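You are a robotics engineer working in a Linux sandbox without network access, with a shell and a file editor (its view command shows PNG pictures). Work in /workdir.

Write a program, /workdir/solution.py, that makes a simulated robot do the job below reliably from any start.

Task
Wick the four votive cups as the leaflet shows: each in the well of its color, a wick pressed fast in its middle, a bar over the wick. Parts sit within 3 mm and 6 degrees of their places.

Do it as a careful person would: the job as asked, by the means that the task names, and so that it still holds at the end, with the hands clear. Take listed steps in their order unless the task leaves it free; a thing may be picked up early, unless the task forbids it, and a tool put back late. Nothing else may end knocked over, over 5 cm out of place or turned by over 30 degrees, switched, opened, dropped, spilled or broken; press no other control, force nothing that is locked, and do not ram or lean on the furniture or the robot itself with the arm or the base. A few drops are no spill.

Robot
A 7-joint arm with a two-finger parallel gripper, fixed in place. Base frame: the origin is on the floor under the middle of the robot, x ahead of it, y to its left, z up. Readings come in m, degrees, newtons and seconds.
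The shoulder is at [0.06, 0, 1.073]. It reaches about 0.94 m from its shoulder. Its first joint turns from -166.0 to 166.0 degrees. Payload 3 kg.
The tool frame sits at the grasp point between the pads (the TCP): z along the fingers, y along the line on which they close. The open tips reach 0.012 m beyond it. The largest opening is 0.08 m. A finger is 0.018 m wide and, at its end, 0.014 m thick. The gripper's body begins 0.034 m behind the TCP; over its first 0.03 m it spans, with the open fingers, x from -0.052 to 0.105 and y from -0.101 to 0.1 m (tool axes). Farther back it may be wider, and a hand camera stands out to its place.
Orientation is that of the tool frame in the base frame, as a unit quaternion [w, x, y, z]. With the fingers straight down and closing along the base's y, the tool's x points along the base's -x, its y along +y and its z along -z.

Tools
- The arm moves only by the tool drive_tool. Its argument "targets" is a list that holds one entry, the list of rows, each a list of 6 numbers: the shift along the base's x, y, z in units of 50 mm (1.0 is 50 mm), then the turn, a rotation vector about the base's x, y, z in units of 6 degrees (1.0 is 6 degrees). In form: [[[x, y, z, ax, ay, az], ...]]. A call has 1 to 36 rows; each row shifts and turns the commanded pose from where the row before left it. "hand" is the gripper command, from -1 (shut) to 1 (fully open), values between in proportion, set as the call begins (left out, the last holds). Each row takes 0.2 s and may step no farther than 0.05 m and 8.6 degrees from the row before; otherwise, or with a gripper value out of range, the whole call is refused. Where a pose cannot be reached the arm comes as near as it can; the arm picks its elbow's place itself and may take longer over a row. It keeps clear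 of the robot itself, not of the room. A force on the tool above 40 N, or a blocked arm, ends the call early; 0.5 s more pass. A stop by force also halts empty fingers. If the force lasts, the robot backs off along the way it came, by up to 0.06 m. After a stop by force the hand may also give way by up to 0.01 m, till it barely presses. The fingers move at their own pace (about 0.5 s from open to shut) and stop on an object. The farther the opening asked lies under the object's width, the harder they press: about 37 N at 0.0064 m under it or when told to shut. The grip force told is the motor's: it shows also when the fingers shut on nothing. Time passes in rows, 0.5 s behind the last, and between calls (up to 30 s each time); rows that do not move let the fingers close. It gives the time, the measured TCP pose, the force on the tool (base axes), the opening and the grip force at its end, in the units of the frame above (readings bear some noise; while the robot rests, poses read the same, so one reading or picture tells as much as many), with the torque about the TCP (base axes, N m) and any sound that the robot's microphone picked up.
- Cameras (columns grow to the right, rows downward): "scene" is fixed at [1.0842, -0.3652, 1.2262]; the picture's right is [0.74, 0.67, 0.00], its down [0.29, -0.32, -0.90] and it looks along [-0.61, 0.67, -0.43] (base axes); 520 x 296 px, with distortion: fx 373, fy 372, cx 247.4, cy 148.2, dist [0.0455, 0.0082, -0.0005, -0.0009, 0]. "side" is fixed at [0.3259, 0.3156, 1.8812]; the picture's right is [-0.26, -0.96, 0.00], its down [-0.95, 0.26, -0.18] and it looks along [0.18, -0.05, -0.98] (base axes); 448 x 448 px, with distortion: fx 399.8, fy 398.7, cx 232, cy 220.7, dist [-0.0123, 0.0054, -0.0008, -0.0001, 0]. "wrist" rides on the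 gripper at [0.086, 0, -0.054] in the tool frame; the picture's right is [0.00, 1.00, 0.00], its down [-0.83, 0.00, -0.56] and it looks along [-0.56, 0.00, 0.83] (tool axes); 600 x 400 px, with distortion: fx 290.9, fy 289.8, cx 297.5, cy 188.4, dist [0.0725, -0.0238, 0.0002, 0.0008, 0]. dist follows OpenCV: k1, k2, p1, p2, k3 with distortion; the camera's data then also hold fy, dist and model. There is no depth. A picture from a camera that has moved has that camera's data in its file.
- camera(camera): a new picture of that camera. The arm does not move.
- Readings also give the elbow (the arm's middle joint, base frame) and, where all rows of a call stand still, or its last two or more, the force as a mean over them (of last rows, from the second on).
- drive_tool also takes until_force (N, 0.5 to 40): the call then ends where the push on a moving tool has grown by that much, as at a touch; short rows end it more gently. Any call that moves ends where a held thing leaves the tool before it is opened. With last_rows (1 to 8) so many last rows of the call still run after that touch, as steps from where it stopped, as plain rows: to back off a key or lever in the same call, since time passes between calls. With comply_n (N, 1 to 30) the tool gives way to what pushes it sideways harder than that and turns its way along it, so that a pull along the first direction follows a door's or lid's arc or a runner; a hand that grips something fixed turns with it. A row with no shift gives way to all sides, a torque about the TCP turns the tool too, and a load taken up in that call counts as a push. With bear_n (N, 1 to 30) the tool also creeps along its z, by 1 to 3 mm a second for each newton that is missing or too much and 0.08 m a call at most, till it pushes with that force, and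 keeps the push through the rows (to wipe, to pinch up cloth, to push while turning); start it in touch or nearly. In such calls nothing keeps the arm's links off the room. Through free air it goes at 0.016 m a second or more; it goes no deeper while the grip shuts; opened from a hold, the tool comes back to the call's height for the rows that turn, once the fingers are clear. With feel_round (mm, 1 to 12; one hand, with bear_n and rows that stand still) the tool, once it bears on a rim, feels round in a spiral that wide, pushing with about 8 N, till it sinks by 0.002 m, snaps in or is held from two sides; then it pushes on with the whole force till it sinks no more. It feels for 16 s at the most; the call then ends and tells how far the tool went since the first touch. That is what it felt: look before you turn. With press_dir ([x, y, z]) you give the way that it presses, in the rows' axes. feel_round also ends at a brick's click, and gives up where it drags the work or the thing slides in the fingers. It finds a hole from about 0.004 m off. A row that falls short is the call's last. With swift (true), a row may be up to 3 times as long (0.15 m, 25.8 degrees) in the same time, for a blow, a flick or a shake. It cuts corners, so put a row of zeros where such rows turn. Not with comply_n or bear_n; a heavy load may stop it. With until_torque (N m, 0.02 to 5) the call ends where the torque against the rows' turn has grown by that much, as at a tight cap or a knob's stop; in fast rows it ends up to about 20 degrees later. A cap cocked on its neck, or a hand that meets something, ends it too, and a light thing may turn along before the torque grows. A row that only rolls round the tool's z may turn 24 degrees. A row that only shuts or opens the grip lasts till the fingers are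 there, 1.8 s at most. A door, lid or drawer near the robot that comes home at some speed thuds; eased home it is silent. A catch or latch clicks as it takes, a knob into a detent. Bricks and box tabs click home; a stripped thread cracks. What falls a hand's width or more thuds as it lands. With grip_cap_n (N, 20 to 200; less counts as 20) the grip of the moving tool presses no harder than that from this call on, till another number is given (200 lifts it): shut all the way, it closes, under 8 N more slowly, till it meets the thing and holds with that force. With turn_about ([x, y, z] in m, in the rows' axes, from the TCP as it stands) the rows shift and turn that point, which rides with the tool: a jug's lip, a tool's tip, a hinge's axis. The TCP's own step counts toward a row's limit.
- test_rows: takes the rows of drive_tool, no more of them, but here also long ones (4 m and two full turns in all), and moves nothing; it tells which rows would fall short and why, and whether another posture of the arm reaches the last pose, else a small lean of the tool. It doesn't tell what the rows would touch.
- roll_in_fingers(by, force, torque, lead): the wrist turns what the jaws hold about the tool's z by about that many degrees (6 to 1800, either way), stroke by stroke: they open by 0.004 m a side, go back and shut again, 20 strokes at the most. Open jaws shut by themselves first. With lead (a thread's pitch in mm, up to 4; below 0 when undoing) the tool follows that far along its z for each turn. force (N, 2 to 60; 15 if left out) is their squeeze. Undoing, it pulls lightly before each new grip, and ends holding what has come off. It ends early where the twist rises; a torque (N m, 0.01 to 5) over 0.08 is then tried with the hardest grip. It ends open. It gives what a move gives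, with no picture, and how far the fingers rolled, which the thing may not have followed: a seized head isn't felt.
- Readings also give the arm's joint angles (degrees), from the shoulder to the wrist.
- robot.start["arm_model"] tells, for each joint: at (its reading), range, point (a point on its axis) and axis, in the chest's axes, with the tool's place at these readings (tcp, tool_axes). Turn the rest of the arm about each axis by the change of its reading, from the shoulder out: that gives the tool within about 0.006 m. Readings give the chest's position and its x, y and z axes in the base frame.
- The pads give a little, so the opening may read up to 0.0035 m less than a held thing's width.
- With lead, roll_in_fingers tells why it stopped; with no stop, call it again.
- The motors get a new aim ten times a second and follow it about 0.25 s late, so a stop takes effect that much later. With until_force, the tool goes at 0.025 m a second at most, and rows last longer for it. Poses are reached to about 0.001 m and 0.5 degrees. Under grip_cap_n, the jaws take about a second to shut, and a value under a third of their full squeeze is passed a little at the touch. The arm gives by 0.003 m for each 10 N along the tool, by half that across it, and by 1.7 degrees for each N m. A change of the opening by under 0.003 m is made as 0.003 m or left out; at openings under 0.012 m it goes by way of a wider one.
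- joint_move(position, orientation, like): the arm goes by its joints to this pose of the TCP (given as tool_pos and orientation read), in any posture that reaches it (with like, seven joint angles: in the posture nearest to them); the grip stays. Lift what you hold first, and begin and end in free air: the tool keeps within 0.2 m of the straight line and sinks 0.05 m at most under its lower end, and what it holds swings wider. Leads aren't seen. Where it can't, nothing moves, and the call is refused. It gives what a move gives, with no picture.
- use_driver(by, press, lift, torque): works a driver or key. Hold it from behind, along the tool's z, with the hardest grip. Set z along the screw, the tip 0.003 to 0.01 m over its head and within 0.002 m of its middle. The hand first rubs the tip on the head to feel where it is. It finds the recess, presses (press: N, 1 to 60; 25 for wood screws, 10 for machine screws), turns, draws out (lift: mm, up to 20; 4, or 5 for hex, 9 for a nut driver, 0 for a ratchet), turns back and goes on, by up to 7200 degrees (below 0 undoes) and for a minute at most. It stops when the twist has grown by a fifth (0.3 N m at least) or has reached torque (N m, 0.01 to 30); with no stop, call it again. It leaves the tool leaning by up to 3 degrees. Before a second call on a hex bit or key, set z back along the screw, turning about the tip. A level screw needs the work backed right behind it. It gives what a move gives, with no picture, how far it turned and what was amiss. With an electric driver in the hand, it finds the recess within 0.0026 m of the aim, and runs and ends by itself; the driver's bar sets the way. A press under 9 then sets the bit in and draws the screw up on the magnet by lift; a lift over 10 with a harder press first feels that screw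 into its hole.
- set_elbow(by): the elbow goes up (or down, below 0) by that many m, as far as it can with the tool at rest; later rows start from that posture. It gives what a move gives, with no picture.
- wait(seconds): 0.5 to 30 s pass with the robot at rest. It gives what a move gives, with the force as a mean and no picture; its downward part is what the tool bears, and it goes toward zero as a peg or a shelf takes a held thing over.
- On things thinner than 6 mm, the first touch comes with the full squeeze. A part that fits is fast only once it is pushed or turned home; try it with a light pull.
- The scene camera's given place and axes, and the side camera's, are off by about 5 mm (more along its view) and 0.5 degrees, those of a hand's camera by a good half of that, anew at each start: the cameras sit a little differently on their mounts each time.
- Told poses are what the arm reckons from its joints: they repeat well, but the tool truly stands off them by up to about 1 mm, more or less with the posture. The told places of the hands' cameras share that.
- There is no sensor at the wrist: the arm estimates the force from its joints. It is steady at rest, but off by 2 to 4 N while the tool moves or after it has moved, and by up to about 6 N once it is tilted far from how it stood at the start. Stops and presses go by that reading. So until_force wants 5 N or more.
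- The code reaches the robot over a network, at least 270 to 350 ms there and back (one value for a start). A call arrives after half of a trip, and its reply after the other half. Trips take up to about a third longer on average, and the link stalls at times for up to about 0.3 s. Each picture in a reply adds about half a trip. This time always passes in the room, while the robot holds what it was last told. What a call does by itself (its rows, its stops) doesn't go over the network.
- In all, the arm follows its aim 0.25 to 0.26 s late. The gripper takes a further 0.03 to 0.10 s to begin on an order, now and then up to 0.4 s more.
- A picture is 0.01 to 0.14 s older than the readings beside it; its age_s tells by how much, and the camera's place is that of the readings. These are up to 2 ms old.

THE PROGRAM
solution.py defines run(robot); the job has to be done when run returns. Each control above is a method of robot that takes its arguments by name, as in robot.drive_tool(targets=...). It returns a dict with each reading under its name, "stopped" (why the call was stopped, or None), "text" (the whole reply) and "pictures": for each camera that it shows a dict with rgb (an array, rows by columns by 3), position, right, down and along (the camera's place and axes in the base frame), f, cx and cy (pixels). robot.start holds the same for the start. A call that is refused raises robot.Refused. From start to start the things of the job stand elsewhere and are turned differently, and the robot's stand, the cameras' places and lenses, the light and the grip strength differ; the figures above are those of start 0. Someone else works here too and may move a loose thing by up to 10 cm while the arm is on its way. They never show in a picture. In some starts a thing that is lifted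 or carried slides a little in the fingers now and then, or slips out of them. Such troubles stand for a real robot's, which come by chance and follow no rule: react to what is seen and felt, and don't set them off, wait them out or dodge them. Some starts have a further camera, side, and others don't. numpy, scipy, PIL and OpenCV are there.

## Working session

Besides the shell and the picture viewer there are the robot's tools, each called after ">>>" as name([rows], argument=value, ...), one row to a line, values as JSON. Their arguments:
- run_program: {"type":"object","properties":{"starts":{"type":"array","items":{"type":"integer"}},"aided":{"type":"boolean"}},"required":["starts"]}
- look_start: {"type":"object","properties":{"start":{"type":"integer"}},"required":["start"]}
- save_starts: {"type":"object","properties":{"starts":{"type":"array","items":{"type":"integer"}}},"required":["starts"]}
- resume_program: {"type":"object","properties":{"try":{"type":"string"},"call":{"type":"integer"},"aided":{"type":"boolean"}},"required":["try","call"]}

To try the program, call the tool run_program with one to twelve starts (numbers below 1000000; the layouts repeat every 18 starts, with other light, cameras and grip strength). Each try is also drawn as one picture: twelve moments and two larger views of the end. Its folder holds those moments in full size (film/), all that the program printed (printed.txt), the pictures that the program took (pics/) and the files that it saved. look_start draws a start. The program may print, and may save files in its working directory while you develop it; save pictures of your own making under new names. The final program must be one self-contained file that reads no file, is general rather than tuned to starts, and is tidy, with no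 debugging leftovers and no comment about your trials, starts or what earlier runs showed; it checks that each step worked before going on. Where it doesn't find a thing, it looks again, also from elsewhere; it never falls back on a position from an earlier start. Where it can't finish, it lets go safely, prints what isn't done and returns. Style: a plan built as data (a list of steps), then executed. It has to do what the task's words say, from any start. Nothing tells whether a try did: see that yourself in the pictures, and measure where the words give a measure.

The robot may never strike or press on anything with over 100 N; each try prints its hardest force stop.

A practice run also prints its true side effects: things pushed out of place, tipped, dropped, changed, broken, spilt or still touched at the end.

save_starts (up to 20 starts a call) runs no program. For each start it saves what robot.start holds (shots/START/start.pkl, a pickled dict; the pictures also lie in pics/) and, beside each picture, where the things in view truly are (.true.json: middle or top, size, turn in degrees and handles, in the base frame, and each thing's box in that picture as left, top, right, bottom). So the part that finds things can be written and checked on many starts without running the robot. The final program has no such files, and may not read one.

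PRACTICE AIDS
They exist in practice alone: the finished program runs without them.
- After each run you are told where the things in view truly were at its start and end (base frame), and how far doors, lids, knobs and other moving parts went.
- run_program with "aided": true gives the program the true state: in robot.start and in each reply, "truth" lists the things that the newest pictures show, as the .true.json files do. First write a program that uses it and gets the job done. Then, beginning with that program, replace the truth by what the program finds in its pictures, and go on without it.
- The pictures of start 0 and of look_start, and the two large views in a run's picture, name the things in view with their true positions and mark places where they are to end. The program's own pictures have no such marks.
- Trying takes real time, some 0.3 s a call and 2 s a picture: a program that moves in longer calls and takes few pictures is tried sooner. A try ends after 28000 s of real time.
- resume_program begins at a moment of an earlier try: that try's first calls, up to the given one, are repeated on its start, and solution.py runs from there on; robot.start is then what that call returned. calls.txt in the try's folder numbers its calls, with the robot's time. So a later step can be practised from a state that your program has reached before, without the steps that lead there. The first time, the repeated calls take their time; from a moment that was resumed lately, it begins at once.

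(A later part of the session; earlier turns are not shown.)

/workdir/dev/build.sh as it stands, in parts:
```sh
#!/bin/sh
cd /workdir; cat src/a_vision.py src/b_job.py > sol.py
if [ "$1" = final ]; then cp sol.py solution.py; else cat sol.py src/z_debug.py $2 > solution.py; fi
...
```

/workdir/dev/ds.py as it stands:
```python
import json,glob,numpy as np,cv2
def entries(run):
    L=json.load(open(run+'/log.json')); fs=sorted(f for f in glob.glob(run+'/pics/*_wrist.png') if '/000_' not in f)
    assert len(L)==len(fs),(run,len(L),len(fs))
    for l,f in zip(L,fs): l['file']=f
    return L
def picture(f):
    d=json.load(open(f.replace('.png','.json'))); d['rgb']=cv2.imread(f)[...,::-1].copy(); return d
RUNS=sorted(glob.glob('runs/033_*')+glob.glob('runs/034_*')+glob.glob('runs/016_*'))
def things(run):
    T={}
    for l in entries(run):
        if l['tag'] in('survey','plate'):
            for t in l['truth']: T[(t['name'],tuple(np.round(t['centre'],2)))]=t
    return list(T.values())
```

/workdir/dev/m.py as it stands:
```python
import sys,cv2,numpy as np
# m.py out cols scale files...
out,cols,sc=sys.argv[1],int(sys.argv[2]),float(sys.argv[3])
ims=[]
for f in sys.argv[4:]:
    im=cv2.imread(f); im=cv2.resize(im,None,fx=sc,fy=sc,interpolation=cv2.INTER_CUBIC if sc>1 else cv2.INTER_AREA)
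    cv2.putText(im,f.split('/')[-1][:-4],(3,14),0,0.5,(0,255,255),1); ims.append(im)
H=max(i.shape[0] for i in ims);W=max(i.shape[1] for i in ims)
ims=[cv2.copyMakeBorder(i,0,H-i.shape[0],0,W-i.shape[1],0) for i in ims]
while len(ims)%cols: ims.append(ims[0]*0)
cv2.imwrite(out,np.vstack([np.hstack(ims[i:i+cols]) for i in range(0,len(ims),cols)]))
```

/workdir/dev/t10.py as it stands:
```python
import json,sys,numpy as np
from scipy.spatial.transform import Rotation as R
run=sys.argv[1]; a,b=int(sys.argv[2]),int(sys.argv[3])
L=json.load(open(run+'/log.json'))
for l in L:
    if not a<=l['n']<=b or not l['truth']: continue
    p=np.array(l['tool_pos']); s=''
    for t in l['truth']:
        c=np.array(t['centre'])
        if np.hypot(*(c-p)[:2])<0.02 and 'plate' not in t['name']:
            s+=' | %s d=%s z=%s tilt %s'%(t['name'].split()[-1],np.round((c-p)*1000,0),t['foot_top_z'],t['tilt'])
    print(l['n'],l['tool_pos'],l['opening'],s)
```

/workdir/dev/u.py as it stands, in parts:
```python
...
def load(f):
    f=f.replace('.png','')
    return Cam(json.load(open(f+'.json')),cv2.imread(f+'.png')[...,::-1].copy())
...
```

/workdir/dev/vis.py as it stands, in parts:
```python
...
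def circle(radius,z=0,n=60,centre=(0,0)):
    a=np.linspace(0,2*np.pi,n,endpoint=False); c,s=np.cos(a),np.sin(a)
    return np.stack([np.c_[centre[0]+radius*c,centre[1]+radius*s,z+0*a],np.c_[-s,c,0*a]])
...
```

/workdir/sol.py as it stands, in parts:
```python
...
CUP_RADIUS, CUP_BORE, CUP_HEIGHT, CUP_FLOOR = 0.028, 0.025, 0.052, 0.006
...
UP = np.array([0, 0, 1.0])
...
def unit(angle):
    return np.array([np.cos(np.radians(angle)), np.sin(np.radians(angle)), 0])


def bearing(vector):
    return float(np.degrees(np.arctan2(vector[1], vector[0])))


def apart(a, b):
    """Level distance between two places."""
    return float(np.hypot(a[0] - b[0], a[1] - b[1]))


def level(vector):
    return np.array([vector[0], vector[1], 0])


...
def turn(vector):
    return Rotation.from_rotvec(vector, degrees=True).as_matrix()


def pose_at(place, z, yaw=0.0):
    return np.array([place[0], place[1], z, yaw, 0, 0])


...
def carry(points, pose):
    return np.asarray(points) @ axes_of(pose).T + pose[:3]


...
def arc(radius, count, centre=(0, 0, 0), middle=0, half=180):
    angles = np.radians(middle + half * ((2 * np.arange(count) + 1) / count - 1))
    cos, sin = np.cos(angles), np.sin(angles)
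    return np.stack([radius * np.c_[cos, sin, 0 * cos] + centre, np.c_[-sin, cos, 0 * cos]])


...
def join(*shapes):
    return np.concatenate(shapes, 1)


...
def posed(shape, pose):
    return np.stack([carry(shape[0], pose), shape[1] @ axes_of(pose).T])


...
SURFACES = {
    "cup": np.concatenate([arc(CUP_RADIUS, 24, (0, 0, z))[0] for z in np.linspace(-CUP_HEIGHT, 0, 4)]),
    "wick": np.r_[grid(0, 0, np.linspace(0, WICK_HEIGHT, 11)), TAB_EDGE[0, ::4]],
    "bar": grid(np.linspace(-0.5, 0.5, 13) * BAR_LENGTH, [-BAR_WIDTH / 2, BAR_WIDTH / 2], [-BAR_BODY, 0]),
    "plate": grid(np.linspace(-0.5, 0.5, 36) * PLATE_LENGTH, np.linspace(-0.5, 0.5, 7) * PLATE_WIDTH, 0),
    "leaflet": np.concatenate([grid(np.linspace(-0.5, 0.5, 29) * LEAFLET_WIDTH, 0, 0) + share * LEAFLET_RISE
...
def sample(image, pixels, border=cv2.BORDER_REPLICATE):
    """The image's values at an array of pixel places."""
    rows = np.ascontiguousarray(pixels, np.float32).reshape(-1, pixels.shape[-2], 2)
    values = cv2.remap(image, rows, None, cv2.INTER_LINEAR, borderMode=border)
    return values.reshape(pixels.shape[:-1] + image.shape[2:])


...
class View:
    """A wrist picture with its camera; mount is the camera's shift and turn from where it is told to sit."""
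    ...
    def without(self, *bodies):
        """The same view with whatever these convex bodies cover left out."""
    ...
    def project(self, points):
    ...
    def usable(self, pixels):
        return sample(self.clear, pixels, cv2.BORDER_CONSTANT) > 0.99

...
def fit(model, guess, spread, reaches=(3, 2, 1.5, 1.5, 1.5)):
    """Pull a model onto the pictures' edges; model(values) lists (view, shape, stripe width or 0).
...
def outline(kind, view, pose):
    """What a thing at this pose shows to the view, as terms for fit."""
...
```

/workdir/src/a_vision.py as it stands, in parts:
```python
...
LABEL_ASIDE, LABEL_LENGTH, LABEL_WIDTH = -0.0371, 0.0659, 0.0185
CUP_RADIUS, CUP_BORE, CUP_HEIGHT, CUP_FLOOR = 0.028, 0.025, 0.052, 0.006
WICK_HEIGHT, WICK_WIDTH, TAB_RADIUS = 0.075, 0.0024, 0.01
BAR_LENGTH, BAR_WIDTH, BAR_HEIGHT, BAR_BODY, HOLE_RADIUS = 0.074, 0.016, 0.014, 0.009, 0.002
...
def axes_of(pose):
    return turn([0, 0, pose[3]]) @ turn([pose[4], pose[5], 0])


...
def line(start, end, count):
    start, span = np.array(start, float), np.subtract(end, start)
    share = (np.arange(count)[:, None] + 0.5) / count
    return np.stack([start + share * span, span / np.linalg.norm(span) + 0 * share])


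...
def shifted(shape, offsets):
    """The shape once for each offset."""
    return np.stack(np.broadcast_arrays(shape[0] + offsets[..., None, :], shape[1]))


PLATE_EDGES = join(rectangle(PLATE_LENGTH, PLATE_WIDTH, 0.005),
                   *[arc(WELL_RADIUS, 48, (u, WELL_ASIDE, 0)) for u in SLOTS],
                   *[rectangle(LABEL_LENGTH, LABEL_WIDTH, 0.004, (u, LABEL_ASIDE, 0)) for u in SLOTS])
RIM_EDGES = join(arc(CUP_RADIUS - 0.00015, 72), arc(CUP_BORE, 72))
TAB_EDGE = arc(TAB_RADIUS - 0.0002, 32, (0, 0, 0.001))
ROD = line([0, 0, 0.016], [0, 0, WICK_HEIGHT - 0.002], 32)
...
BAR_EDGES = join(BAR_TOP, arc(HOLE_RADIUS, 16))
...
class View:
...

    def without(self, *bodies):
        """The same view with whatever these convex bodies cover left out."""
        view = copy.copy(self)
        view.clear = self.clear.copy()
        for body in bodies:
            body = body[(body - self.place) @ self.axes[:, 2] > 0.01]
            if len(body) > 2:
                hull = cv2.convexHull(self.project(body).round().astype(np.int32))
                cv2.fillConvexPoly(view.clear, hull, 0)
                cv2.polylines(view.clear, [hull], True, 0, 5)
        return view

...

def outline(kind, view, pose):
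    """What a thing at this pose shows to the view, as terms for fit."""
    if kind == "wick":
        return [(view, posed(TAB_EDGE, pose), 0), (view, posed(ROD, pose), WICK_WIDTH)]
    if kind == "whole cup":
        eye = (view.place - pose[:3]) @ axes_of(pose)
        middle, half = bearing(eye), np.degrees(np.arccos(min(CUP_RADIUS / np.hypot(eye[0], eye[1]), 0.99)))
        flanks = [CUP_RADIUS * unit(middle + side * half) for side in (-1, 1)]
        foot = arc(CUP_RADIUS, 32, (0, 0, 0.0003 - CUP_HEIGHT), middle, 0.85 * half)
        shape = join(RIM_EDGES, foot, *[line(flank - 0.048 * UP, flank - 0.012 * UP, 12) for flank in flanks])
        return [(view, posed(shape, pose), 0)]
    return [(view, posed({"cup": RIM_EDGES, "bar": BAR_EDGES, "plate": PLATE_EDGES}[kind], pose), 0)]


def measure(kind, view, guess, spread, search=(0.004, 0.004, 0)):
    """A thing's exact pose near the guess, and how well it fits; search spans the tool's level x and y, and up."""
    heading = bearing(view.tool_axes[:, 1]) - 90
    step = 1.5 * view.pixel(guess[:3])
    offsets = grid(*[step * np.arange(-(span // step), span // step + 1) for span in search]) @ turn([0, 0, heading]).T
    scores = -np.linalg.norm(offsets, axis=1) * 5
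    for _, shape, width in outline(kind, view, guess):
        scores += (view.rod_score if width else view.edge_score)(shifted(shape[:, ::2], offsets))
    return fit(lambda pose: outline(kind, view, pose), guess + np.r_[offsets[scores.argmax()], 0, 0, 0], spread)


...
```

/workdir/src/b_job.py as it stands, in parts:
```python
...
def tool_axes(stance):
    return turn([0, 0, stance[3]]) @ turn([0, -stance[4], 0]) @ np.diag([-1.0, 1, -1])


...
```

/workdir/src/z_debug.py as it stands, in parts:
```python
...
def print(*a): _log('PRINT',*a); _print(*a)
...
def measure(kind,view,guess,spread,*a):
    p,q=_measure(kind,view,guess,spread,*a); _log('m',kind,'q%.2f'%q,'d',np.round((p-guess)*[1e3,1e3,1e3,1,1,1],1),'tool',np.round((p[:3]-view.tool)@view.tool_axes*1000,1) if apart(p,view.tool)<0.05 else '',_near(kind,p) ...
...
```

```bash
cd /workdir
cat > dev/t12.py <<'E'
import sys; sys.path.insert(0,'dev'); sys.path.insert(0,'src')
from ds import *; from a_vision import *
import os
out=[]
for run,n in [a.split(':') for a in sys.argv[1:]]:
    run='runs/'+run; E=entries(run); l=[e for e in E if e['n']==int(n)][0]
    mount=np.array(json.load(open(run+'/mount.json'))); v=View(picture(l['file']),mount,l['opening'])
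    g=pose_at(v.tool,v.tool[2]+0.012)
    p,q=measure('whole cup',v,g,[0.003,0.003,0.003,0,2,2],(0.006,0.001,0.007))
    im=cv2.resize(cv2.imread(l['file']),None,fx=2,fy=2,interpolation=cv2.INTER_CUBIC)
    for pose,col in((g,(0,255,255)),(p,(255,0,255))):
        px=v.project(outline('whole cup',v,pose)[0][1][0])
        for x,ok in zip(px,v.usable(px)):
            if ok: cv2.circle(im,tuple(np.round(x*2+0.5).astype(int)),1,col,-1)
    out.append(im[0:700,250:950]); print(q,np.round((p-g)*1000,1))
cv2.imwrite('dev/a.png',np.hstack(out))
E
python3 dev/t12.py 035_start54:34 035_start54:108
```

```text
0.4948191112942166 [  3.3  -0.2  -0.9   0.  -77.8 -47.3]
0.5828511949995874 [ 3.100e+00  3.000e-01 -1.000e+00  0.000e+00 -8.300e+00 -4.736e+02]
```

View /workdir/dev/a.png

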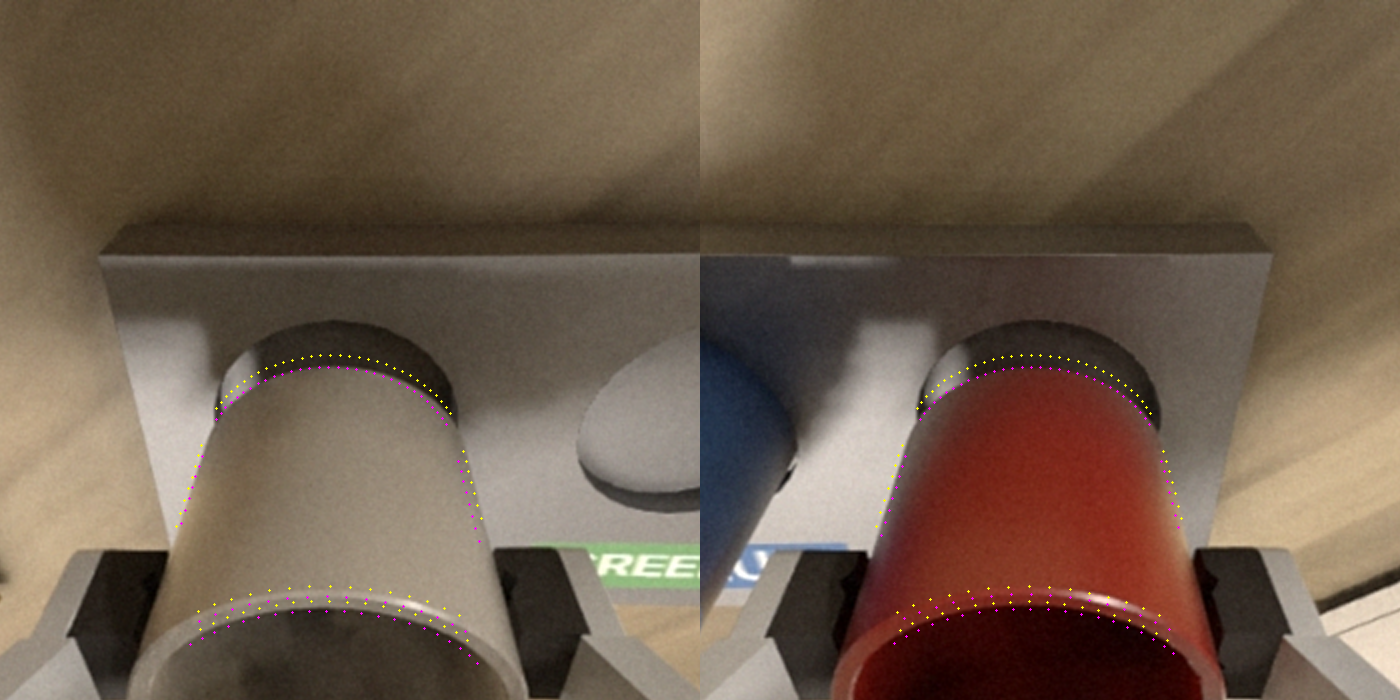

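```bash
cd /workdir && cat > dev/t13.py <<'E'
import sys; sys.path.insert(0,'dev'); sys.path.insert(0,'src')
from ds import *; from a_vision import *
np.set_printoptions(precision=1,suppress=True,linewidth=200)
R={}
for run in sorted(glob.glob('runs/035_*')):
    E=entries(run); mount=np.array(json.load(open(run+'/mount.json'))); last=None
    for l in E:
        p=np.array(l['tool_pos'])
        cs=[t for t in l['truth'] or [] if 'cup' in t['name'] and apart(t['centre'],p)<0.01 and abs(t['foot_top_z'][1]-p[2]-0.012)<0.008]
        if not cs or not 0.05<l['opening']<0.06 or p[2]>0.83: continue
        t=cs[0]; v=View(picture(l['file']),mount,l['opening'])
        P=[x for x in l['truth'] if 'plate' in x['name']]
        if not P: continue
        P=P[0]; g=pose_at(p,p[2]+0.012); h=bearing(v.tool_axes[:,1])-90
        tp=pose_at(P['centre'],0.76,P['yaw']); pl,q=measure('plate',v.without(carry(SURFACES['cup']*1.1,g)),tp,[0.003,0.003,0.0001,1,0,0])
        off=level(pl[:3]-tp[:3]); true=np.array([*t['centre'][:2],t['foot_top_z'][0]])+off
        toh=lambda d:(d@turn([0,0,h]))*1000
        vv=copy.copy(v); vv.clear=np.ones_like(v.clear)
        def foot(pose): return arc(CUP_RADIUS,32,(0,0,0.0003-CUP_HEIGHT),h+180,62)
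        def rim(half,inner=1,outer=1): return join(*([arc(CUP_RADIUS-0.00015,60,(0,0,0),h+180,half)]*outer+[arc(CUP_BORE,60,(0,0,0),h+180,half)]*inner))
        old,q0=measure('whole cup',v,g,[0.003,0.003,0.003,0,2,2],(0.006,0.001,0.007))
        res={'old':(old,q0),'nominal':(g,0)}
        for name,sh,sp in(('rim110',join(rim(110),foot(g)),2),('rim90',join(rim(90),foot(g)),2),('inner',join(rim(110,1,0),foot(g)),2),('outer',join(rim(110,0,1),foot(g)),2),('rim110t.3',join(rim(110),foot(g)),0.3)):
            res[name]=fit(lambda pose:[(vv,posed(sh,pose),0)],old,[0.003,0.003,0.003,0,sp,sp],(4,3,2,1.5,1.5,1.5))
        s=''
        for k,(po,q) in res.items():
            e=toh(carry([0,0,-CUP_HEIGHT],po)-true); R.setdefault(k,[]).append([*e,q]); s+=' %s %s'%(k,e) if k in('old','rim110','inner') else ''
        print(run[-2:],l['n'],t['name'][:5],'true',toh(true-carry([0,0,-CUP_HEIGHT],g)),t['tilt'],s)
for k,v in R.items(): print(k,np.mean(v,0).round(2).tolist(),np.std(v,0).round(2).tolist())
E
python3 dev/t13.py | awk 'NR%2==1 || /^[a-z]/'
```

```text
54 34 white true [-0.1 -0.2  0.6] 1  old [ 4.   1.3 -1.3] rim110 [ 3.5  0.8 -0.9] inner [ 3.7  0.9 -1.2]
54 38 white true [-0.  -0.2 -0.3] 1  old [ 3.5  1.  -0.9] rim110 [ 3.5  0.9 -1. ] inner [ 3.2  0.6 -0.6]
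54 60 green true [-0.1 -0.4 -0.9] 1  old [2.3 0.1 0.2] rim110 [2.4 0.  0.4] inner [ 2.5 -0.1  0. ]
54 64 green true [-0.3  0.3 -0.4] 1  old [ 2.1 -0.5 -0.1] rim110 [ 2.3 -0.4 -0.1] inner [ 2.4 -0.7 -0.3]
54 86 blue  true [-0.8  0.3 -0.3] 0  old [ 2.8 -0.4 -0.6] rim110 [ 2.8 -0.7 -0.6] inner [ 2.9 -0.4 -0.9]
54 108 red v true [ 1.5 -0.3 -0.7] 0  old [ 2.2 -0.1 -0.6] rim110 [ 2.3  0.3 -0.5] inner [ 2.4  0.2 -0.6]
54 118 red v true [ 0.8 -0.7 -0.1] 0  old [ 2.7  0.2 -0.7] rim110 [ 2.6  0.3 -0.7] inner [ 2.8  0.3 -0.8]
58 32 white true [-0.  -1.5 -0.8] 0  old [ 3.1  0.2 -0.6] rim110 [2.8 0.5 0.1] inner [2.7 0.6 0.2]
58 36 white true [-0.1 -1.  -0.8] 0  old [ 2.7 -0.1 -0.2] rim110 [ 2.6 -0.1 -0. ] inner [2.8 0.4 0.2]
58 57 green true [-0.6 -0.8  0.7] 0  old [ 3.5 -0.4 -0.8] rim110 [ 3.7 -0.6 -0.9] inner [2.5 0.1 0.8]
58 79 blue  true [-0.1 -1.  -0.9] 0  old [1.6 0.3 0.4] rim110 [1.8 0.5 0.5] inner [1.7 0.1 1.2]
58 101 red v true [-0.1 -0.6 -0.9] 0  old [ 2.6  0.5 -0.1] rim110 [ 2.4 -0.3  0.5] inner [2.4 0.  0.3]
58 105 red v true [ 0.5 -1.6  0. ] 0  old [ 1.8  0.4 -0.6] rim110 [ 1.8  0.5 -0.4] inner [ 2.   0.8 -0.4]
59 36 white true [ 0.  -0.2 -1.1] 1  old [ 2.7  0.6 -2. ] rim110 [ 2.9  0.2 -2.4] inner [ 2.9 -0.3 -2.4]
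59 40 white true [-0.   0.3 -1.6] 1  old [ 2.3 -0.9 -0.5] rim110 [ 2.4 -1.  -0.4] inner [ 2.3 -0.9 -0.5]
59 62 green true [ 0.1  1.  -0.6] 0  old [ 1.9 -0.  -0.4] rim110 [ 2.1 -0.5 -0.1] inner [ 1.7 -0.2 -0.3]
59 83 blue  true [ 1.3  0.7 -0.4] 0  old [ 1.4 -0.2 -0.2] rim110 [ 0.8 -0.1 -0. ] inner [ 1.5 -0.6  0.1]
59 107 red v true [-0.7 -0.   0.4] 0  old [ 1.9  0.5 -1. ] rim110 [ 1.8  0.5 -0.4] inner [ 1.9  0.5 -0.8]
59 117 red v true [-0.7  0.6 -0.4] 0  old [ 2.1 -0.9 -0.4] rim110 [ 2.  -0.5 -0.1] inner [ 1.8 -1.   0.4]
68 72 white true [ 1.2 -0.9  0.2] 0  old [ 2.1  0.4 -0.3] rim110 [ 2.2  0.5 -0.3] inner [ 2.4  0.7 -0.4]
68 94 green true [ 0.5 -0.7  0.6] 0  old [ 2.6  0.5 -0.6] rim110 [ 2.6  0.4 -0.5] inner [2.3 0.2 0.3]
68 115 blue  true [-0.5  0.1 -0.3] 0  old [ 2.9 -0.3 -0.9] rim110 [ 2.9 -0.1 -0.7] inner [ 2.5 -0.3 -0.1]
68 137 red v true [-0.3 -0.3  0.3] 0  old [ 1.9 -0.1 -1.2] rim110 [ 2.6 -0.4  0.2] inner [ 2.7 -0.4  0.1]
68 144 red v true [ 0.3 -0.5  0.5] 0  old [ 2.1 -0.2 -0.7] rim110 [ 2.  -0.6 -0.5] inner [ 2.  -0.3  0.1]
old [2.5, -0.04, -0.54, 0.52] [0.55, 0.56, 0.51, 0.05]
nominal [-0.08, 0.23, 0.26, 0.0] [0.61, 0.63, 0.65, 0.0]
rim110 [2.48, -0.09, -0.3, 0.54] [0.59, 0.55, 0.59, 0.06]
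rim90 [2.33, -0.1, 0.07, 0.53] [0.53, 0.47, 0.75, 0.05]
inner [2.45, -0.06, -0.2, 0.67] [0.48, 0.52, 0.7, 0.05]
outer [2.35, -0.02, -0.23, 0.71] [0.49, 0.47, 0.6, 0.08]
rim110t.3 [2.23, -0.06, -0.35, 0.51] [0.79, 0.57, 0.57, 0.05]
```

```bash
cd /workdir && python3 dev/t12.py 035_start54:28 035_start54:32; python3 dev/t10.py runs/035_start54 25 47 | cut -c1-150; grep -E "^ *[0-9.]+ #(2[5-9]|3[0-4]) " runs/035_start54/out.txt | cut -c1-170
```

```text
0.5778641700744629 [ 0.3  0.1  0.5  0.  17.9 48.6]
0.4398646588092084 [ 2.900e+00  1.000e-01 -6.000e-01  0.000e+00  4.725e+02 -1.767e+02]
25 [0.2923, 0.6785, 0.8158] 0.0759  | cup d=[  1.   2. -50.] z=[0.74, 0.792] tilt 0
28 [0.2914, 0.6788, 0.779] 0.0759  | cup d=[  2.   1. -13.] z=[0.74, 0.792] tilt 0
32 [0.5986, 0.2767, 0.8799] 0.0556  | cup d=[  1.   0. -13.] z=[0.84, 0.893] tilt 1
34 [0.598, 0.2765, 0.8124] 0.0556  | cup d=[  1.   1. -13.] z=[0.773, 0.826] tilt 1
36 [0.5951, 0.2756, 0.8128] 0.0556  | cup d=[  1.   0. -14.] z=[0.773, 0.826] tilt 1
38 [0.5948, 0.2767, 0.8123] 0.0556  | cup d=[  1.   0. -13.] z=[0.772, 0.825] tilt 1
40 [0.5948, 0.2767, 0.8123] 0.0556  | cup d=[  1.   0. -13.] z=[0.772, 0.825] tilt 1
47 [0.5973, 0.2765, 0.8839] 0.0658  | cup d=[   1.   -2. -106.] z=[0.752, 0.804] tilt 0
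  62.1 #25     m whole cup q0.75 d [ 0.3  0.  -0.   0.   0.1  0.1] tool [-0.6  0.3 23.8] err [-0.9 -1.5 -0. ] tilt 0
  67.5 #28     m whole cup q0.58 d [-0.   0.1 -0.1  0.   0.   0. ] tool [ -0.1  -0.4 -12.5] err [-1.  -1.4 -0.1] tilt 0
  67.5 #28   < approach -> True
  71.4 #30   = pick_up <cup white [0.292  0.6786 0.792  0.    ] s0.93 m0> <g 75 t0 a0 w0.056> -> True
  77.0 #32   m plate q0.80 d [-0.6  0.5  0.1  0.   0.   0. ] tool  err [-1.1 -0.6  0.1] tilt 0
  79.9 #33   > line_up  0.0007
  79.9 #34     m whole cup q0.49 d [ 3.4  0.6 -0.8  0.   0.9 -0.4] tool [ -3.1   0.8 -11. ] err [ 2.4  0.1 -2.4] tilt 1
  79.9 #34     m plate q0.77 d [ 0.  -0.1  0.  -0.   0.   0. ] tool  err [-1.1 -0.7  0.2] tilt 0
```

View /workdir/dev/a.png

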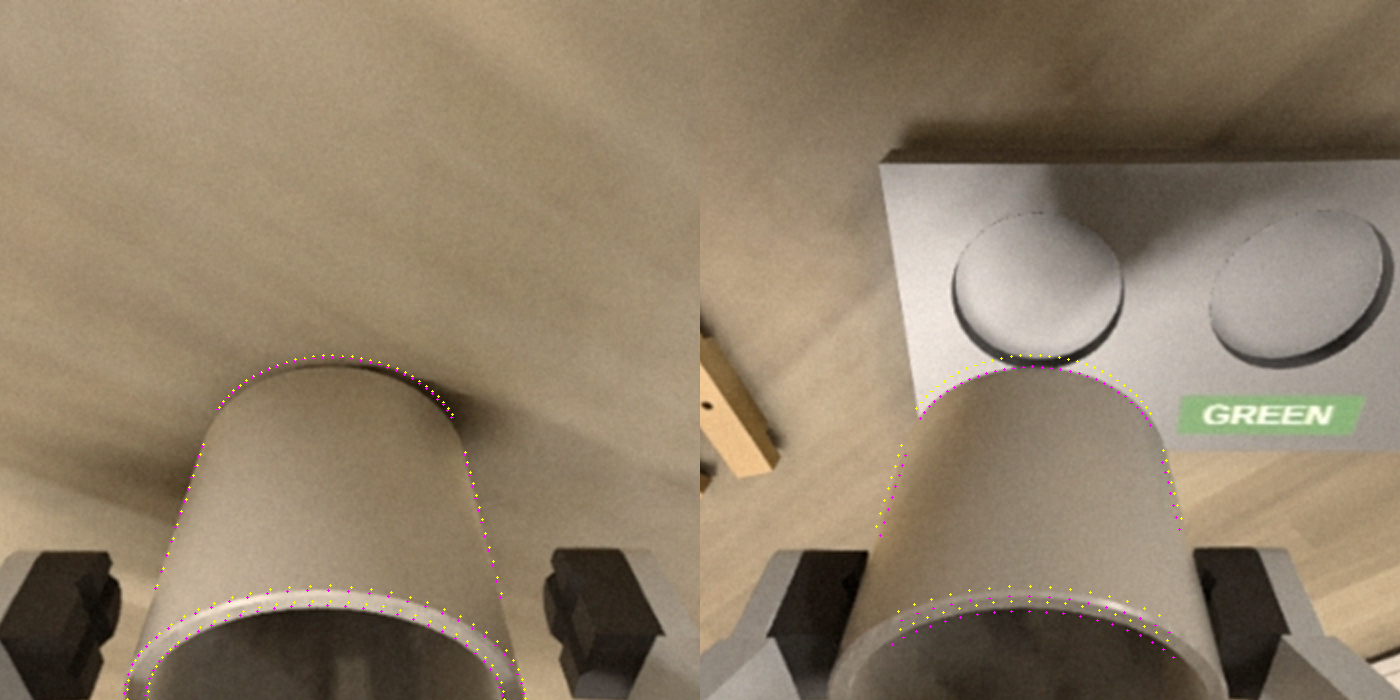

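```bash
cd /workdir && cat > dev/t14.py <<'E'
import sys; sys.path.insert(0,'dev'); sys.path.insert(0,'src')
from ds import *; from a_vision import *
np.set_printoptions(precision=1,suppress=True,linewidth=200)
ims={}
for run in sorted(glob.glob('runs/035_*')):
    E=entries(run); mount=np.array(json.load(open(run+'/mount.json'))); seen=set()
    for l in E:
        p=np.array(l['tool_pos'])
        cs=[t for t in l['truth'] or [] if 'cup' in t['name'] and apart(t['centre'],p)<0.01 and abs(t['foot_top_z'][1]-p[2]-0.012)<0.008]
        if not cs or not 0.05<l['opening']<0.06 or p[2]>0.83 or cs[0]['name'] in seen: continue
        seen.add(cs[0]['name']); v=View(picture(l['file']),mount,l['opening']); g=pose_at(p,p[2]+0.012); h=bearing(v.tool_axes[:,1])-90
        ang=np.linspace(-115,115,230); rr=np.arange(0.021,0.032,0.0001)
        def strip(z): return sample(v.tone,v.project(g[:3]+z*UP+rr[:,None,None]*np.array([unit(h+180+a) for a in ang])))
        a=np.vstack([strip(0),strip(-0.052)])
        for r in(0.025,0.028): a[int((r-0.021)/1e-4+.5),::6]=[255,255,0]
        a[110+70,::6]=[255,255,0]
        ims.setdefault(run,[]).append(np.clip(a*1.3,0,255))
cv2.imwrite('dev/a.png',cv2.resize(np.vstack([np.hstack(v) for v in ims.values()])[...,::-1].astype(np.uint8),None,fx=1.5,fy=1.2))
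E
python3 dev/t14.py
```

```text
(no output)
```

View /workdir/dev/a.png

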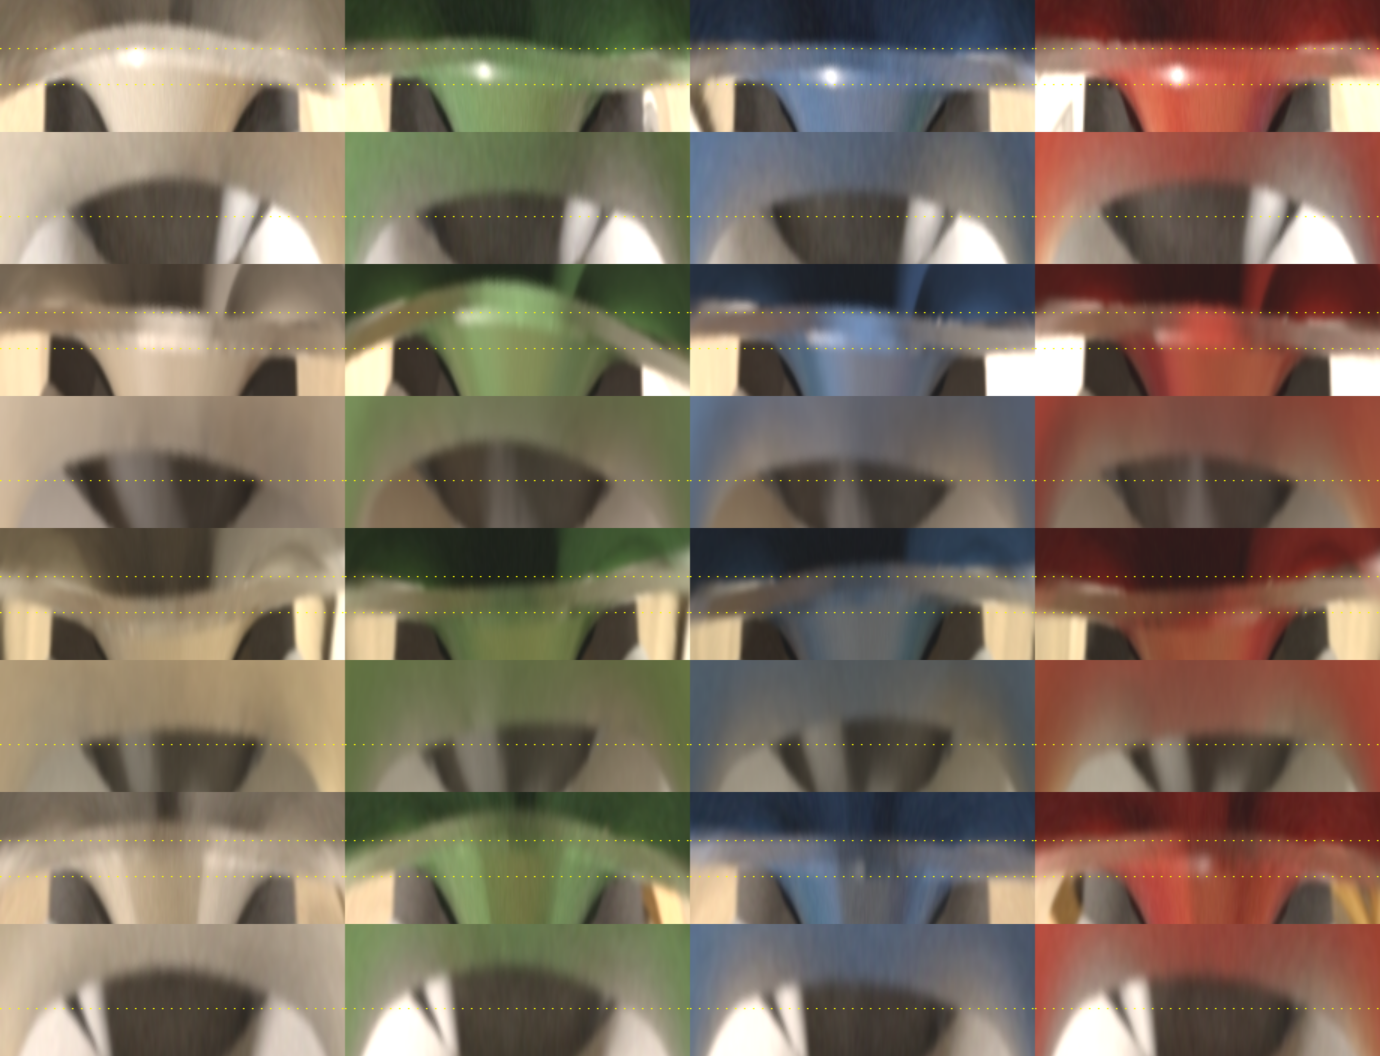

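```bash
cd /workdir && python3 - <<'E'
s=open('dev/t13.py').read()
a=s.index("        def foot(pose)"); b=s.index("        s=''")
s=s[:a]+'''        res={'nominal':(g,0)}
        def shape(fr,fz,half,outer,ri=0.025):
            return join(arc(fr,32,(0,0,fz),h+180,55),arc(ri,48,(0,0,0),h+180,half),*[arc(0.0277,12,(0,0,0),h+180+sd*82,22) for sd in(-1,1)]*outer)
        for name,sh,sp in(('a',shape(.028,-.0485,105,0),2),('b',shape(.028,-.0485,105,1),2),('c',shape(.0272,-.0497,105,1),2),('d',shape(.0272,-.0497,105,1),1),('e',shape(.0272,-.0497,90,0),1),('f',shape(.0272,-.0497,105,1,.0247),1)):
            res[name]=fit(lambda pose:[(vv,posed(sh,pose),0)],g,[0.003,0.003,0.003,0,sp,sp],(5,4,3,2,1.5,1.5,1.5))
'''+s[b:].replace("('old','rim110','inner')","'d'")
open('dev/t13.py','w').write(s)
E
python3 dev/t13.py | awk 'NR%4==1 || /^[a-z]/'
```

```text
54 34 white true [-0.1 -0.2  0.6] 1  d [ 0.9 -0.3  0. ]
54 60 green true [-0.1 -0.4 -0.9] 1  d [-0.3  0.3  0.8]
54 86 blue  true [-0.8  0.3 -0.3] 0  d [ 0.3 -0.5 -0.4]
54 118 red v true [ 0.8 -0.7 -0.1] 0  d [-0.1  0.5 -0.2]
58 36 white true [-0.1 -1.  -0.8] 0  d [0.1 0.  0.3]
58 79 blue  true [-0.1 -1.  -0.9] 0  d [-0.7  0.1  0.9]
58 105 red v true [ 0.5 -1.6  0. ] 0  d [-0.8  0.3  0.1]
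59 40 white true [-0.   0.3 -1.6] 1  d [-1.4 -0.3  1.3]
59 83 blue  true [ 1.3  0.7 -0.4] 0  d [-1.  -0.2 -0.1]
59 117 red v true [-0.7  0.6 -0.4] 0  d [-0.8 -0.7  0.8]
68 94 green true [ 0.5 -0.7  0.6] 0  d [-0.3  0.3  0. ]
68 137 red v true [-0.3 -0.3  0.3] 0  d [-0.  -0.2  0.3]
nominal [-0.08, 0.23, 0.26, 0.0] [0.61, 0.63, 0.65, 0.0]
a [-0.14, -0.02, 0.27, 0.88] [0.56, 0.38, 0.73, 0.1]
b [-0.15, 0.04, 0.32, 0.76] [0.51, 0.35, 0.5, 0.07]
c [-0.3, -0.03, 0.31, 0.74] [0.53, 0.39, 0.51, 0.07]
d [-0.3, 0.0, 0.32, 0.73] [0.53, 0.37, 0.52, 0.08]
e [-0.26, 0.0, 0.27, 0.85] [0.62, 0.44, 0.87, 0.12]
f [-0.35, 0.03, 0.47, 0.77] [0.58, 0.37, 0.59, 0.11]
```

```bash
cd /workdir && cat dev/t7.py | head -40; sed -n 328,337p src/b_job.py
```

```text
import sys; sys.path.insert(0,'dev')
from ds import *; from plan import *
np.set_printoptions(precision=3,suppress=True,linewidth=200)
def best(kind,pose,P):
    r,az=polar(pose); out=[]
    z={'cup':0.780,'wick':0.807,'bar':0.7595}[kind]; op={'cup':0.076,'wick':0.024,'bar':0.036}[kind]
    P=P[np.linalg.norm(P[:,:2]-pose[:2],axis=1)<0.35]
    if kind=='bar': C=[(wrap(pose[3]+f+m,az+45),t,m,o) for f in(0,180) for m in(0,-10,10,-20,20,-30,30) for t in(0,-10,10,-20,-30,-40,-50) for o in(0,-0.012,0.012,-0.024,0.024)]
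    else: C=[(az+d,t,0,0) for d in range(-105,196,15) for t in(0,-10,10,-20,20,-30,30,-40,40)]
    for h,t,m,o in C:
        if not -105<=h-az<=195: continue
        R=frame(h,t); p=np.array([*pose[:2],z])+o*unit(pose[3] if kind=='bar' else 0)
        if stretch(p,R)>0.71: continue
        c=min(clearance(q,R,op,P) for q in(p,p+0.03*UP,p-0.03*R[:,2]))
        if c<0.004: continue
        out.append((abs(t)+abs(m)*1.5+abs(o)*800+abs(h-az)/30+max(0,0.015-c)*3000,round(h-az),t,m,o,round(c*1000)))
    return min(out) if out else None
for r in RUNS[1:]:
    T=things(r); pl=[t for t in T if 'plate' in t['name']][0]; lf=[t for t in T if 'leaf' in t['name']][0]
    pp=np.array([*pl['centre'][:2],0.76,pl['yaw']]); lp=np.array([*(np.array(lf['centre'])-0.0965*unit(lf['yaw']+90))[:2],0.74,lf['yaw']])
    parts=[('cup',np.array([*t['centre'][:2],0.792])) for t in T if 'cup' in t['name']]+[('wick',np.array([*t['centre'][:2],0.74])) for t in T if 'wick' in t['name']]+[('bar',np.array([*t['centre'][:2],0.754,t['yaw']])) for t in T if 'bar' in t['name']]
    fixed=[solid('plate',pp),solid('leaflet',lp)]; wells=[pp[:3]+u*unit(pp[3])+0.012*unit(pp[3]+90) for u in SLOTS]
    print('layout',int(r.split('start')[1])%18,len(parts))
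    for kind,z in(('cup',0.804),('wick',0.758),('bar',0.813)):
        for w in wells:
            c=[(best(kind,p,np.concatenate(fixed+[solid(*q) for j,q in enumerate(parts) if j!=i])),i) for i,(k,p) in enumerate(parts) if k==kind]
            ok=sorted(x for x in c if x[0])
            if not ok:
                if c: print('   NONE',kind,[np.round(polar(parts[i][1]),2) for _,i in c])
                break
            b,i=ok[0]
            if b[0]>7: print('  ',kind,np.round(polar(parts[i][1]),2),'relh,t,mis,off,clear',b[1:])
            parts.pop(i); fixed.append(solid(kind,np.array([*w[:2],z,pp[3]+90])))
    c=[]
    for w in wells:
        p=np.array([*w[:2],0.8175]); az=polar(p)[1]
        c.append([(round(h-az),round(1000*clearance(p,frame(h,0),0.024,fixed[1])),round(float(stretch(p,frame(h,0))),2)) for h in sorted([wrap(pp[3]+s,az+45) for s in(90,-90)],key=lambda h:abs(h-az))])
    print('     place',min(c,key=lambda x:x[0][1]),max(c,key=lambda x:x[0][2])[0])
                return
        raise Setback("the plate is not to be seen")

    # Getting about

    def route(self, goal):
        """Stances that lead to the goal: up, across by a way that clears the leaflet, and down."""
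        start = self.arm.stance
        over_start, over_goal = raised(start, CRUISE), raised(goal, CRUISE)
        ways = [[over_start, over_goal]]
```

```bash
cd /workdir && for s in 54 58 59; do awk '/> lay_bar/{f=1} f' runs/035_start$s/out.txt | grep -E "lay_bar|wick_offset ->|m bar.*tool \[.* +(5|6|7|8|9|1[0-9])\.[0-9]? *\] err|STOP|PRINT" | cut -c1-140 | sed 's/stopped in row/r/; s/the force on the tool.*//' ; done | head -70; ls runs/035_start58/pics | tail -12 | tr '\n' ' '
```

```text
 529.3 #274 > lay_bar white
 560.2 #291   < wick_offset -> [-0.0005  0.0008  0.    ]
 563.6 #294     m bar q0.95 d [ 1.1 -0.5 -0.2 -0.5  0.3  1.4] tool [-0.7 -0.   6.1] err [-0.3 -0.1 -0.6] tilt 2
 565.7 #296     m bar q0.87 d [ 0.7 -0.3 -0.7 -0.5  0.2  1.4] tool [-0.5  0.   6. ] err [-0.7 -0.6 -0.9] tilt 2
 567.9 #298     m bar q0.92 d [ 0.8 -0.3 -0.5 -0.4  0.3  1.4] tool [-0.6  0.   6.1] err [-0.9 -0.5 -0.8] tilt 2
 580.5 #304 > lay_bar green
 594.4 #311     m bar q0.94 d [ 0.2 -0.   0.1 -0.2  0.   0. ] tool [-1.2  0.5  5.5] err [-0.6 -0.6  0.1] tilt 0
 607.8 #319   < wick_offset -> [ 0.0004 -0.0001  0.    ]
 611.5 #322     m bar q0.74 d [ 0.1 -0.3  0.2 -0.2 -0.  -0.1] tool [0.2 0.1 5.5] err [-1.7 -0.8 -0.5] tilt 2
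 613.6 #324     m bar q0.69 d [-0.1 -0.6 -0.5 -0.2  0.2  0.1] tool [0.1 0.  5.7] err [-1.5 -1.  -1. ] tilt 2
 615.6 #326     m bar q0.86 d [ 1.1 -0.5 -0.8 -0.4  0.2  1.5] tool [-0.8 -0.   6.4] err [-0.4 -0.1 -1.3] tilt 2
 617.6 #328     m bar q0.85 d [ 1.  -0.3 -0.9 -0.3  0.3  1.5] tool [-0.9 -0.   6.5] err [-0.5 -0.2 -1.5] tilt 2
 630.3 #334 > lay_bar blue
 658.0 #347     m bar q0.95 d [-0.1 -0.2  0.1 -0.3  0.   0. ] tool [-0.7 -0.4  5. ] err [-0.6 -0.7  0.1] tilt 0
 687.1 #360     m bar q0.95 d [ 0.2  0.1  0.1 -0.1  0.   0. ] tool [0.4 1.3 5.2] err [-0.5 -0.5  0.1] tilt 0
 701.0 #368   < wick_offset -> [-0.0003 -0.0001  0.    ]
 704.6 #371     m bar q0.98 d [-0.3 -0.6  0.7 -0.4  0.5 -0.5] tool [0.4 0.  5.3] err [-0.8 -0.9 -0.1] tilt 1
 706.6 #373     m bar q0.96 d [-0.5 -0.5  0.4 -0.3  0.6 -0.3] tool [0.6 0.  5.1] err [-1.3 -1.  -0.3] tilt 1
 708.6 #375     m bar q0.92 d [-0.4 -0.4  0.4 -0.3  0.3 -0.3] tool [0.6 0.1 5.2] err [-1.8 -0.1 -0.1] tilt 1
 710.7 #377     m bar q0.96 d [-0.3 -0.5  0.5 -0.4  0.4 -0.4] tool [0.5 0.  5.2] err [-1.  -0.1 -0.3] tilt 1
 728.8 #385 PRINT Not done: red cup, wick in the red cup, bar on the red cup
 803.1 #501 > lay_bar white
 836.1 #518   < wick_offset -> [-0.0005 -0.0005  0.    ]
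 839.3 #521     m bar q0.93 d [ 0.9  0.4  0.5 -0.2  0.  -0.2] tool [-0.4 -0.1  5. ] err [ 0.7  0.5 -0.2] tilt 0
 841.1 #523     m bar q0.93 d [ 1.1  0.7  0.2 -0.3 -0.1 -0.2] tool [-0.5 -0.1  5.1] err [ 1.4  0.5 -0.2] tilt 0
 842.9 #525     m bar q0.89 d [ 1.1  0.7  0.3 -0.3 -0.  -0.2] tool [-0.5 -0.1  5.1] err [ 1.4  0.5 -0.2] tilt 0
 844.8 #527     m bar q0.95 d [ 0.8  0.3  0.4 -0.2  0.  -0.2] tool [-0.5 -0.1  5. ] err [ 0.9  0.5 -0.1] tilt 0
 850.9 #529   STOP r 16: 
 857.2 #533 > lay_bar green
 872.2 #540     m bar q0.94 d [ 0.2  0.2  0.3 -0.2  0.   0. ] tool [0.3 0.9 5.5] err [ 1.2 -0.   0.3] tilt 0
 886.4 #548   < wick_offset -> [-0.0002 -0.0001  0.    ]
 889.7 #551     m bar q0.95 d [ 0.9 -0.5  0.1 -0.1 -0.5 -0.2] tool [ 0.7 -0.1  5.3] err [ 0.9 -0.1  0.2] tilt 0
 891.5 #553     m bar q0.99 d [ 0.8 -0.8  0.1 -0.1 -0.5 -0.1] tool [ 0.7 -0.   5.2] err [ 1.2 -0.5  0.1] tilt 0
 893.3 #555     m bar q0.95 d [ 0.6 -1.   0.2 -0.1 -0.5 -0.2] tool [ 0.7 -0.1  5.3] err [ 0.5 -0.7  0.1] tilt 0
 895.1 #557     m bar q0.95 d [ 0.7 -0.8 -0.2 -0.1 -0.5 -0.2] tool [ 0.7 -0.   5.2] err [ 0.8 -0.3  0.8] tilt 0
 905.9 #562 > lay_bar blue
 933.9 #577   < wick_offset -> [-0.0008  0.0007  0.    ]
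 945.6 #585   STOP r 16: 
 951.9 #589 > lay_bar red
 999.5 #610     m bar q0.91 d [ 0.  -0.   0.2 -0.1  0.   0. ] tool [0.5 0.6 5.1] err [0.5 0.4 0.2] tilt 0
1012.9 #618   < wick_offset -> [0.     0.0002 0.    ]
1027.8 #629   STOP r 16: 
1039.1 #635 PRINT All four cups are wicked.
 475.5 #291 > lay_bar white
 488.3 #298     m bar q0.94 d [ 0.  -0.2  0.1 -0.   0.   0. ] tool [-0.5 -0.9  5.7] err [-0.2 -0.4  0.1] tilt 0
 500.5 #306   < wick_offset -> [0.0001 0.0009 0.    ]
 503.8 #309     m bar q0.95 d [-0.4  0.4 -1.7 -0.1 -0.2  1. ] tool [-1.   0.1  7.2] err [-0.5 -0.9 -0.4] tilt 1
 505.5 #311     m bar q0.97 d [-0.6  0.3 -1.5 -0.1 -0.1  1.1] tool [-0.9  0.2  7.1] err [-0.8 -0.5 -1. ] tilt 1
 516.1 #316 > lay_bar green
 539.7 #331   < wick_offset -> [-0.0002 -0.0006  0.    ]
 550.6 #338   STOP r 16: 
 556.8 #342 > lay_bar blue
 582.1 #357   < wick_offset -> [-0.0005 -0.0002  0.    ]
 603.7 #370 PRINT Not done: red cup, wick in the red cup, bar on the red cup
673_wrist.json 673_wrist.png 676_wrist.json 676_wrist.png 678_wrist.json 678_wrist.png 680_wrist.json 680_wrist.png 682_wrist.json 682_wrist.png 688_wrist.json 688_wrist.png 
```

```bash
cd /workdir && cp src/a_vision.py dev/a_vision_v1.py && cp src/b_job.py dev/b_job_v1.py && python3 - <<'E'
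import re
s=open('src/a_vision.py').read()
def rep(a,b,n=1):
    global s
    assert s.count(a)>=1,a
    s=s.replace(a,b)
rep("CUP_RADIUS, CUP_BORE, CUP_HEIGHT, CUP_FLOOR = 0.028, 0.025, 0.052, 0.006\n",
    "CUP_RADIUS, CUP_BORE, CUP_HEIGHT, CUP_FLOOR, CUP_FLANK = 0.028, 0.025, 0.052, 0.006, 0.0485\n")
rep("""    def without(self, *bodies):""","""    def unmasked(self):
        view = copy.copy(self)
        view.clear = np.ones_like(self.clear)
        return view

    def without(self, *bodies):""")
a=s.index("def outline("); b=s.index("def measure(")
s=s[:a]+'''def outline(kind, view, pose):
    """What a thing at this pose shows to the view, as terms for fit."""
    if kind == "wick":
        return [(view, posed(TAB_EDGE, pose), 0), (view, posed(ROD, pose), WICK_WIDTH)]
    if kind not in ("cup", "held cup"):
        return [(view, posed({"rim": RIM_EDGES, "bar": BAR_EDGES, "plate": PLATE_EDGES}[kind], pose), 0)]
    eye = (view.place - pose[:3]) @ axes_of(pose)
    front, half = bearing(eye), np.degrees(np.arccos(min(CUP_RADIUS / np.hypot(eye[0], eye[1]), 0.99)))
    foot = arc(CUP_RADIUS, 32, -CUP_FLANK * UP, front, 0.8 * half)
    if kind == "held cup":
        sides = [arc(CUP_RADIUS - 0.0003, 12, middle=front + side * 82, half=22) for side in (-1, 1)]
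        return [(view.unmasked(), posed(join(foot, arc(CUP_BORE, 48, middle=front, half=105), *sides), pose), 0)]
    flanks = [CUP_RADIUS * unit(front + side * half) for side in (-1, 1)]
    return [(view, posed(join(foot, RIM_EDGES, *[line(x - 0.046 * UP, x - 0.012 * UP, 12) for x in flanks]), pose), 0)]


'''+s[b:]
rep("""    for _, shape, width in outline(kind, view, guess):
        scores += (view.rod_score if width else view.edge_score)(shifted(shape[:, ::2], offsets))""",
"""    for seen, shape, width in outline(kind, view, guess):
        scores += (seen.rod_score if width else seen.edge_score)(shifted(shape[:, ::2], offsets))""")
open('src/a_vision.py','w').write(s)
E
python3 - <<'E'
import sys; sys.path.insert(0,'/workdir/dev')
import os; os.chdir('/workdir')
from ds import *
S={}
for r in RUNS:
    for t in things(r): S.setdefault(t['name'],set()).add((tuple(t['size']),tuple(t['foot_top_z'])))
for k,v in S.items(): print(k,list(v)[:3])
E
f=runs/035_start58/pics; python3 dev/m.py dev/a.png 3 1 $f/688_wrist.png $f/682_wrist.png $f/671_wrist.png $f/673_wrist.png runs/035_start59/pics/$(ls runs/035_start59/pics | grep wrist.png | tail -1) runs/035_start54/pics/$(ls runs/035_start54/pics | grep wrist.png | tail -1)
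```

```text
Traceback (most recent call last):
  File "<stdin>", line 6, in <module>
KeyError: 'size'
```

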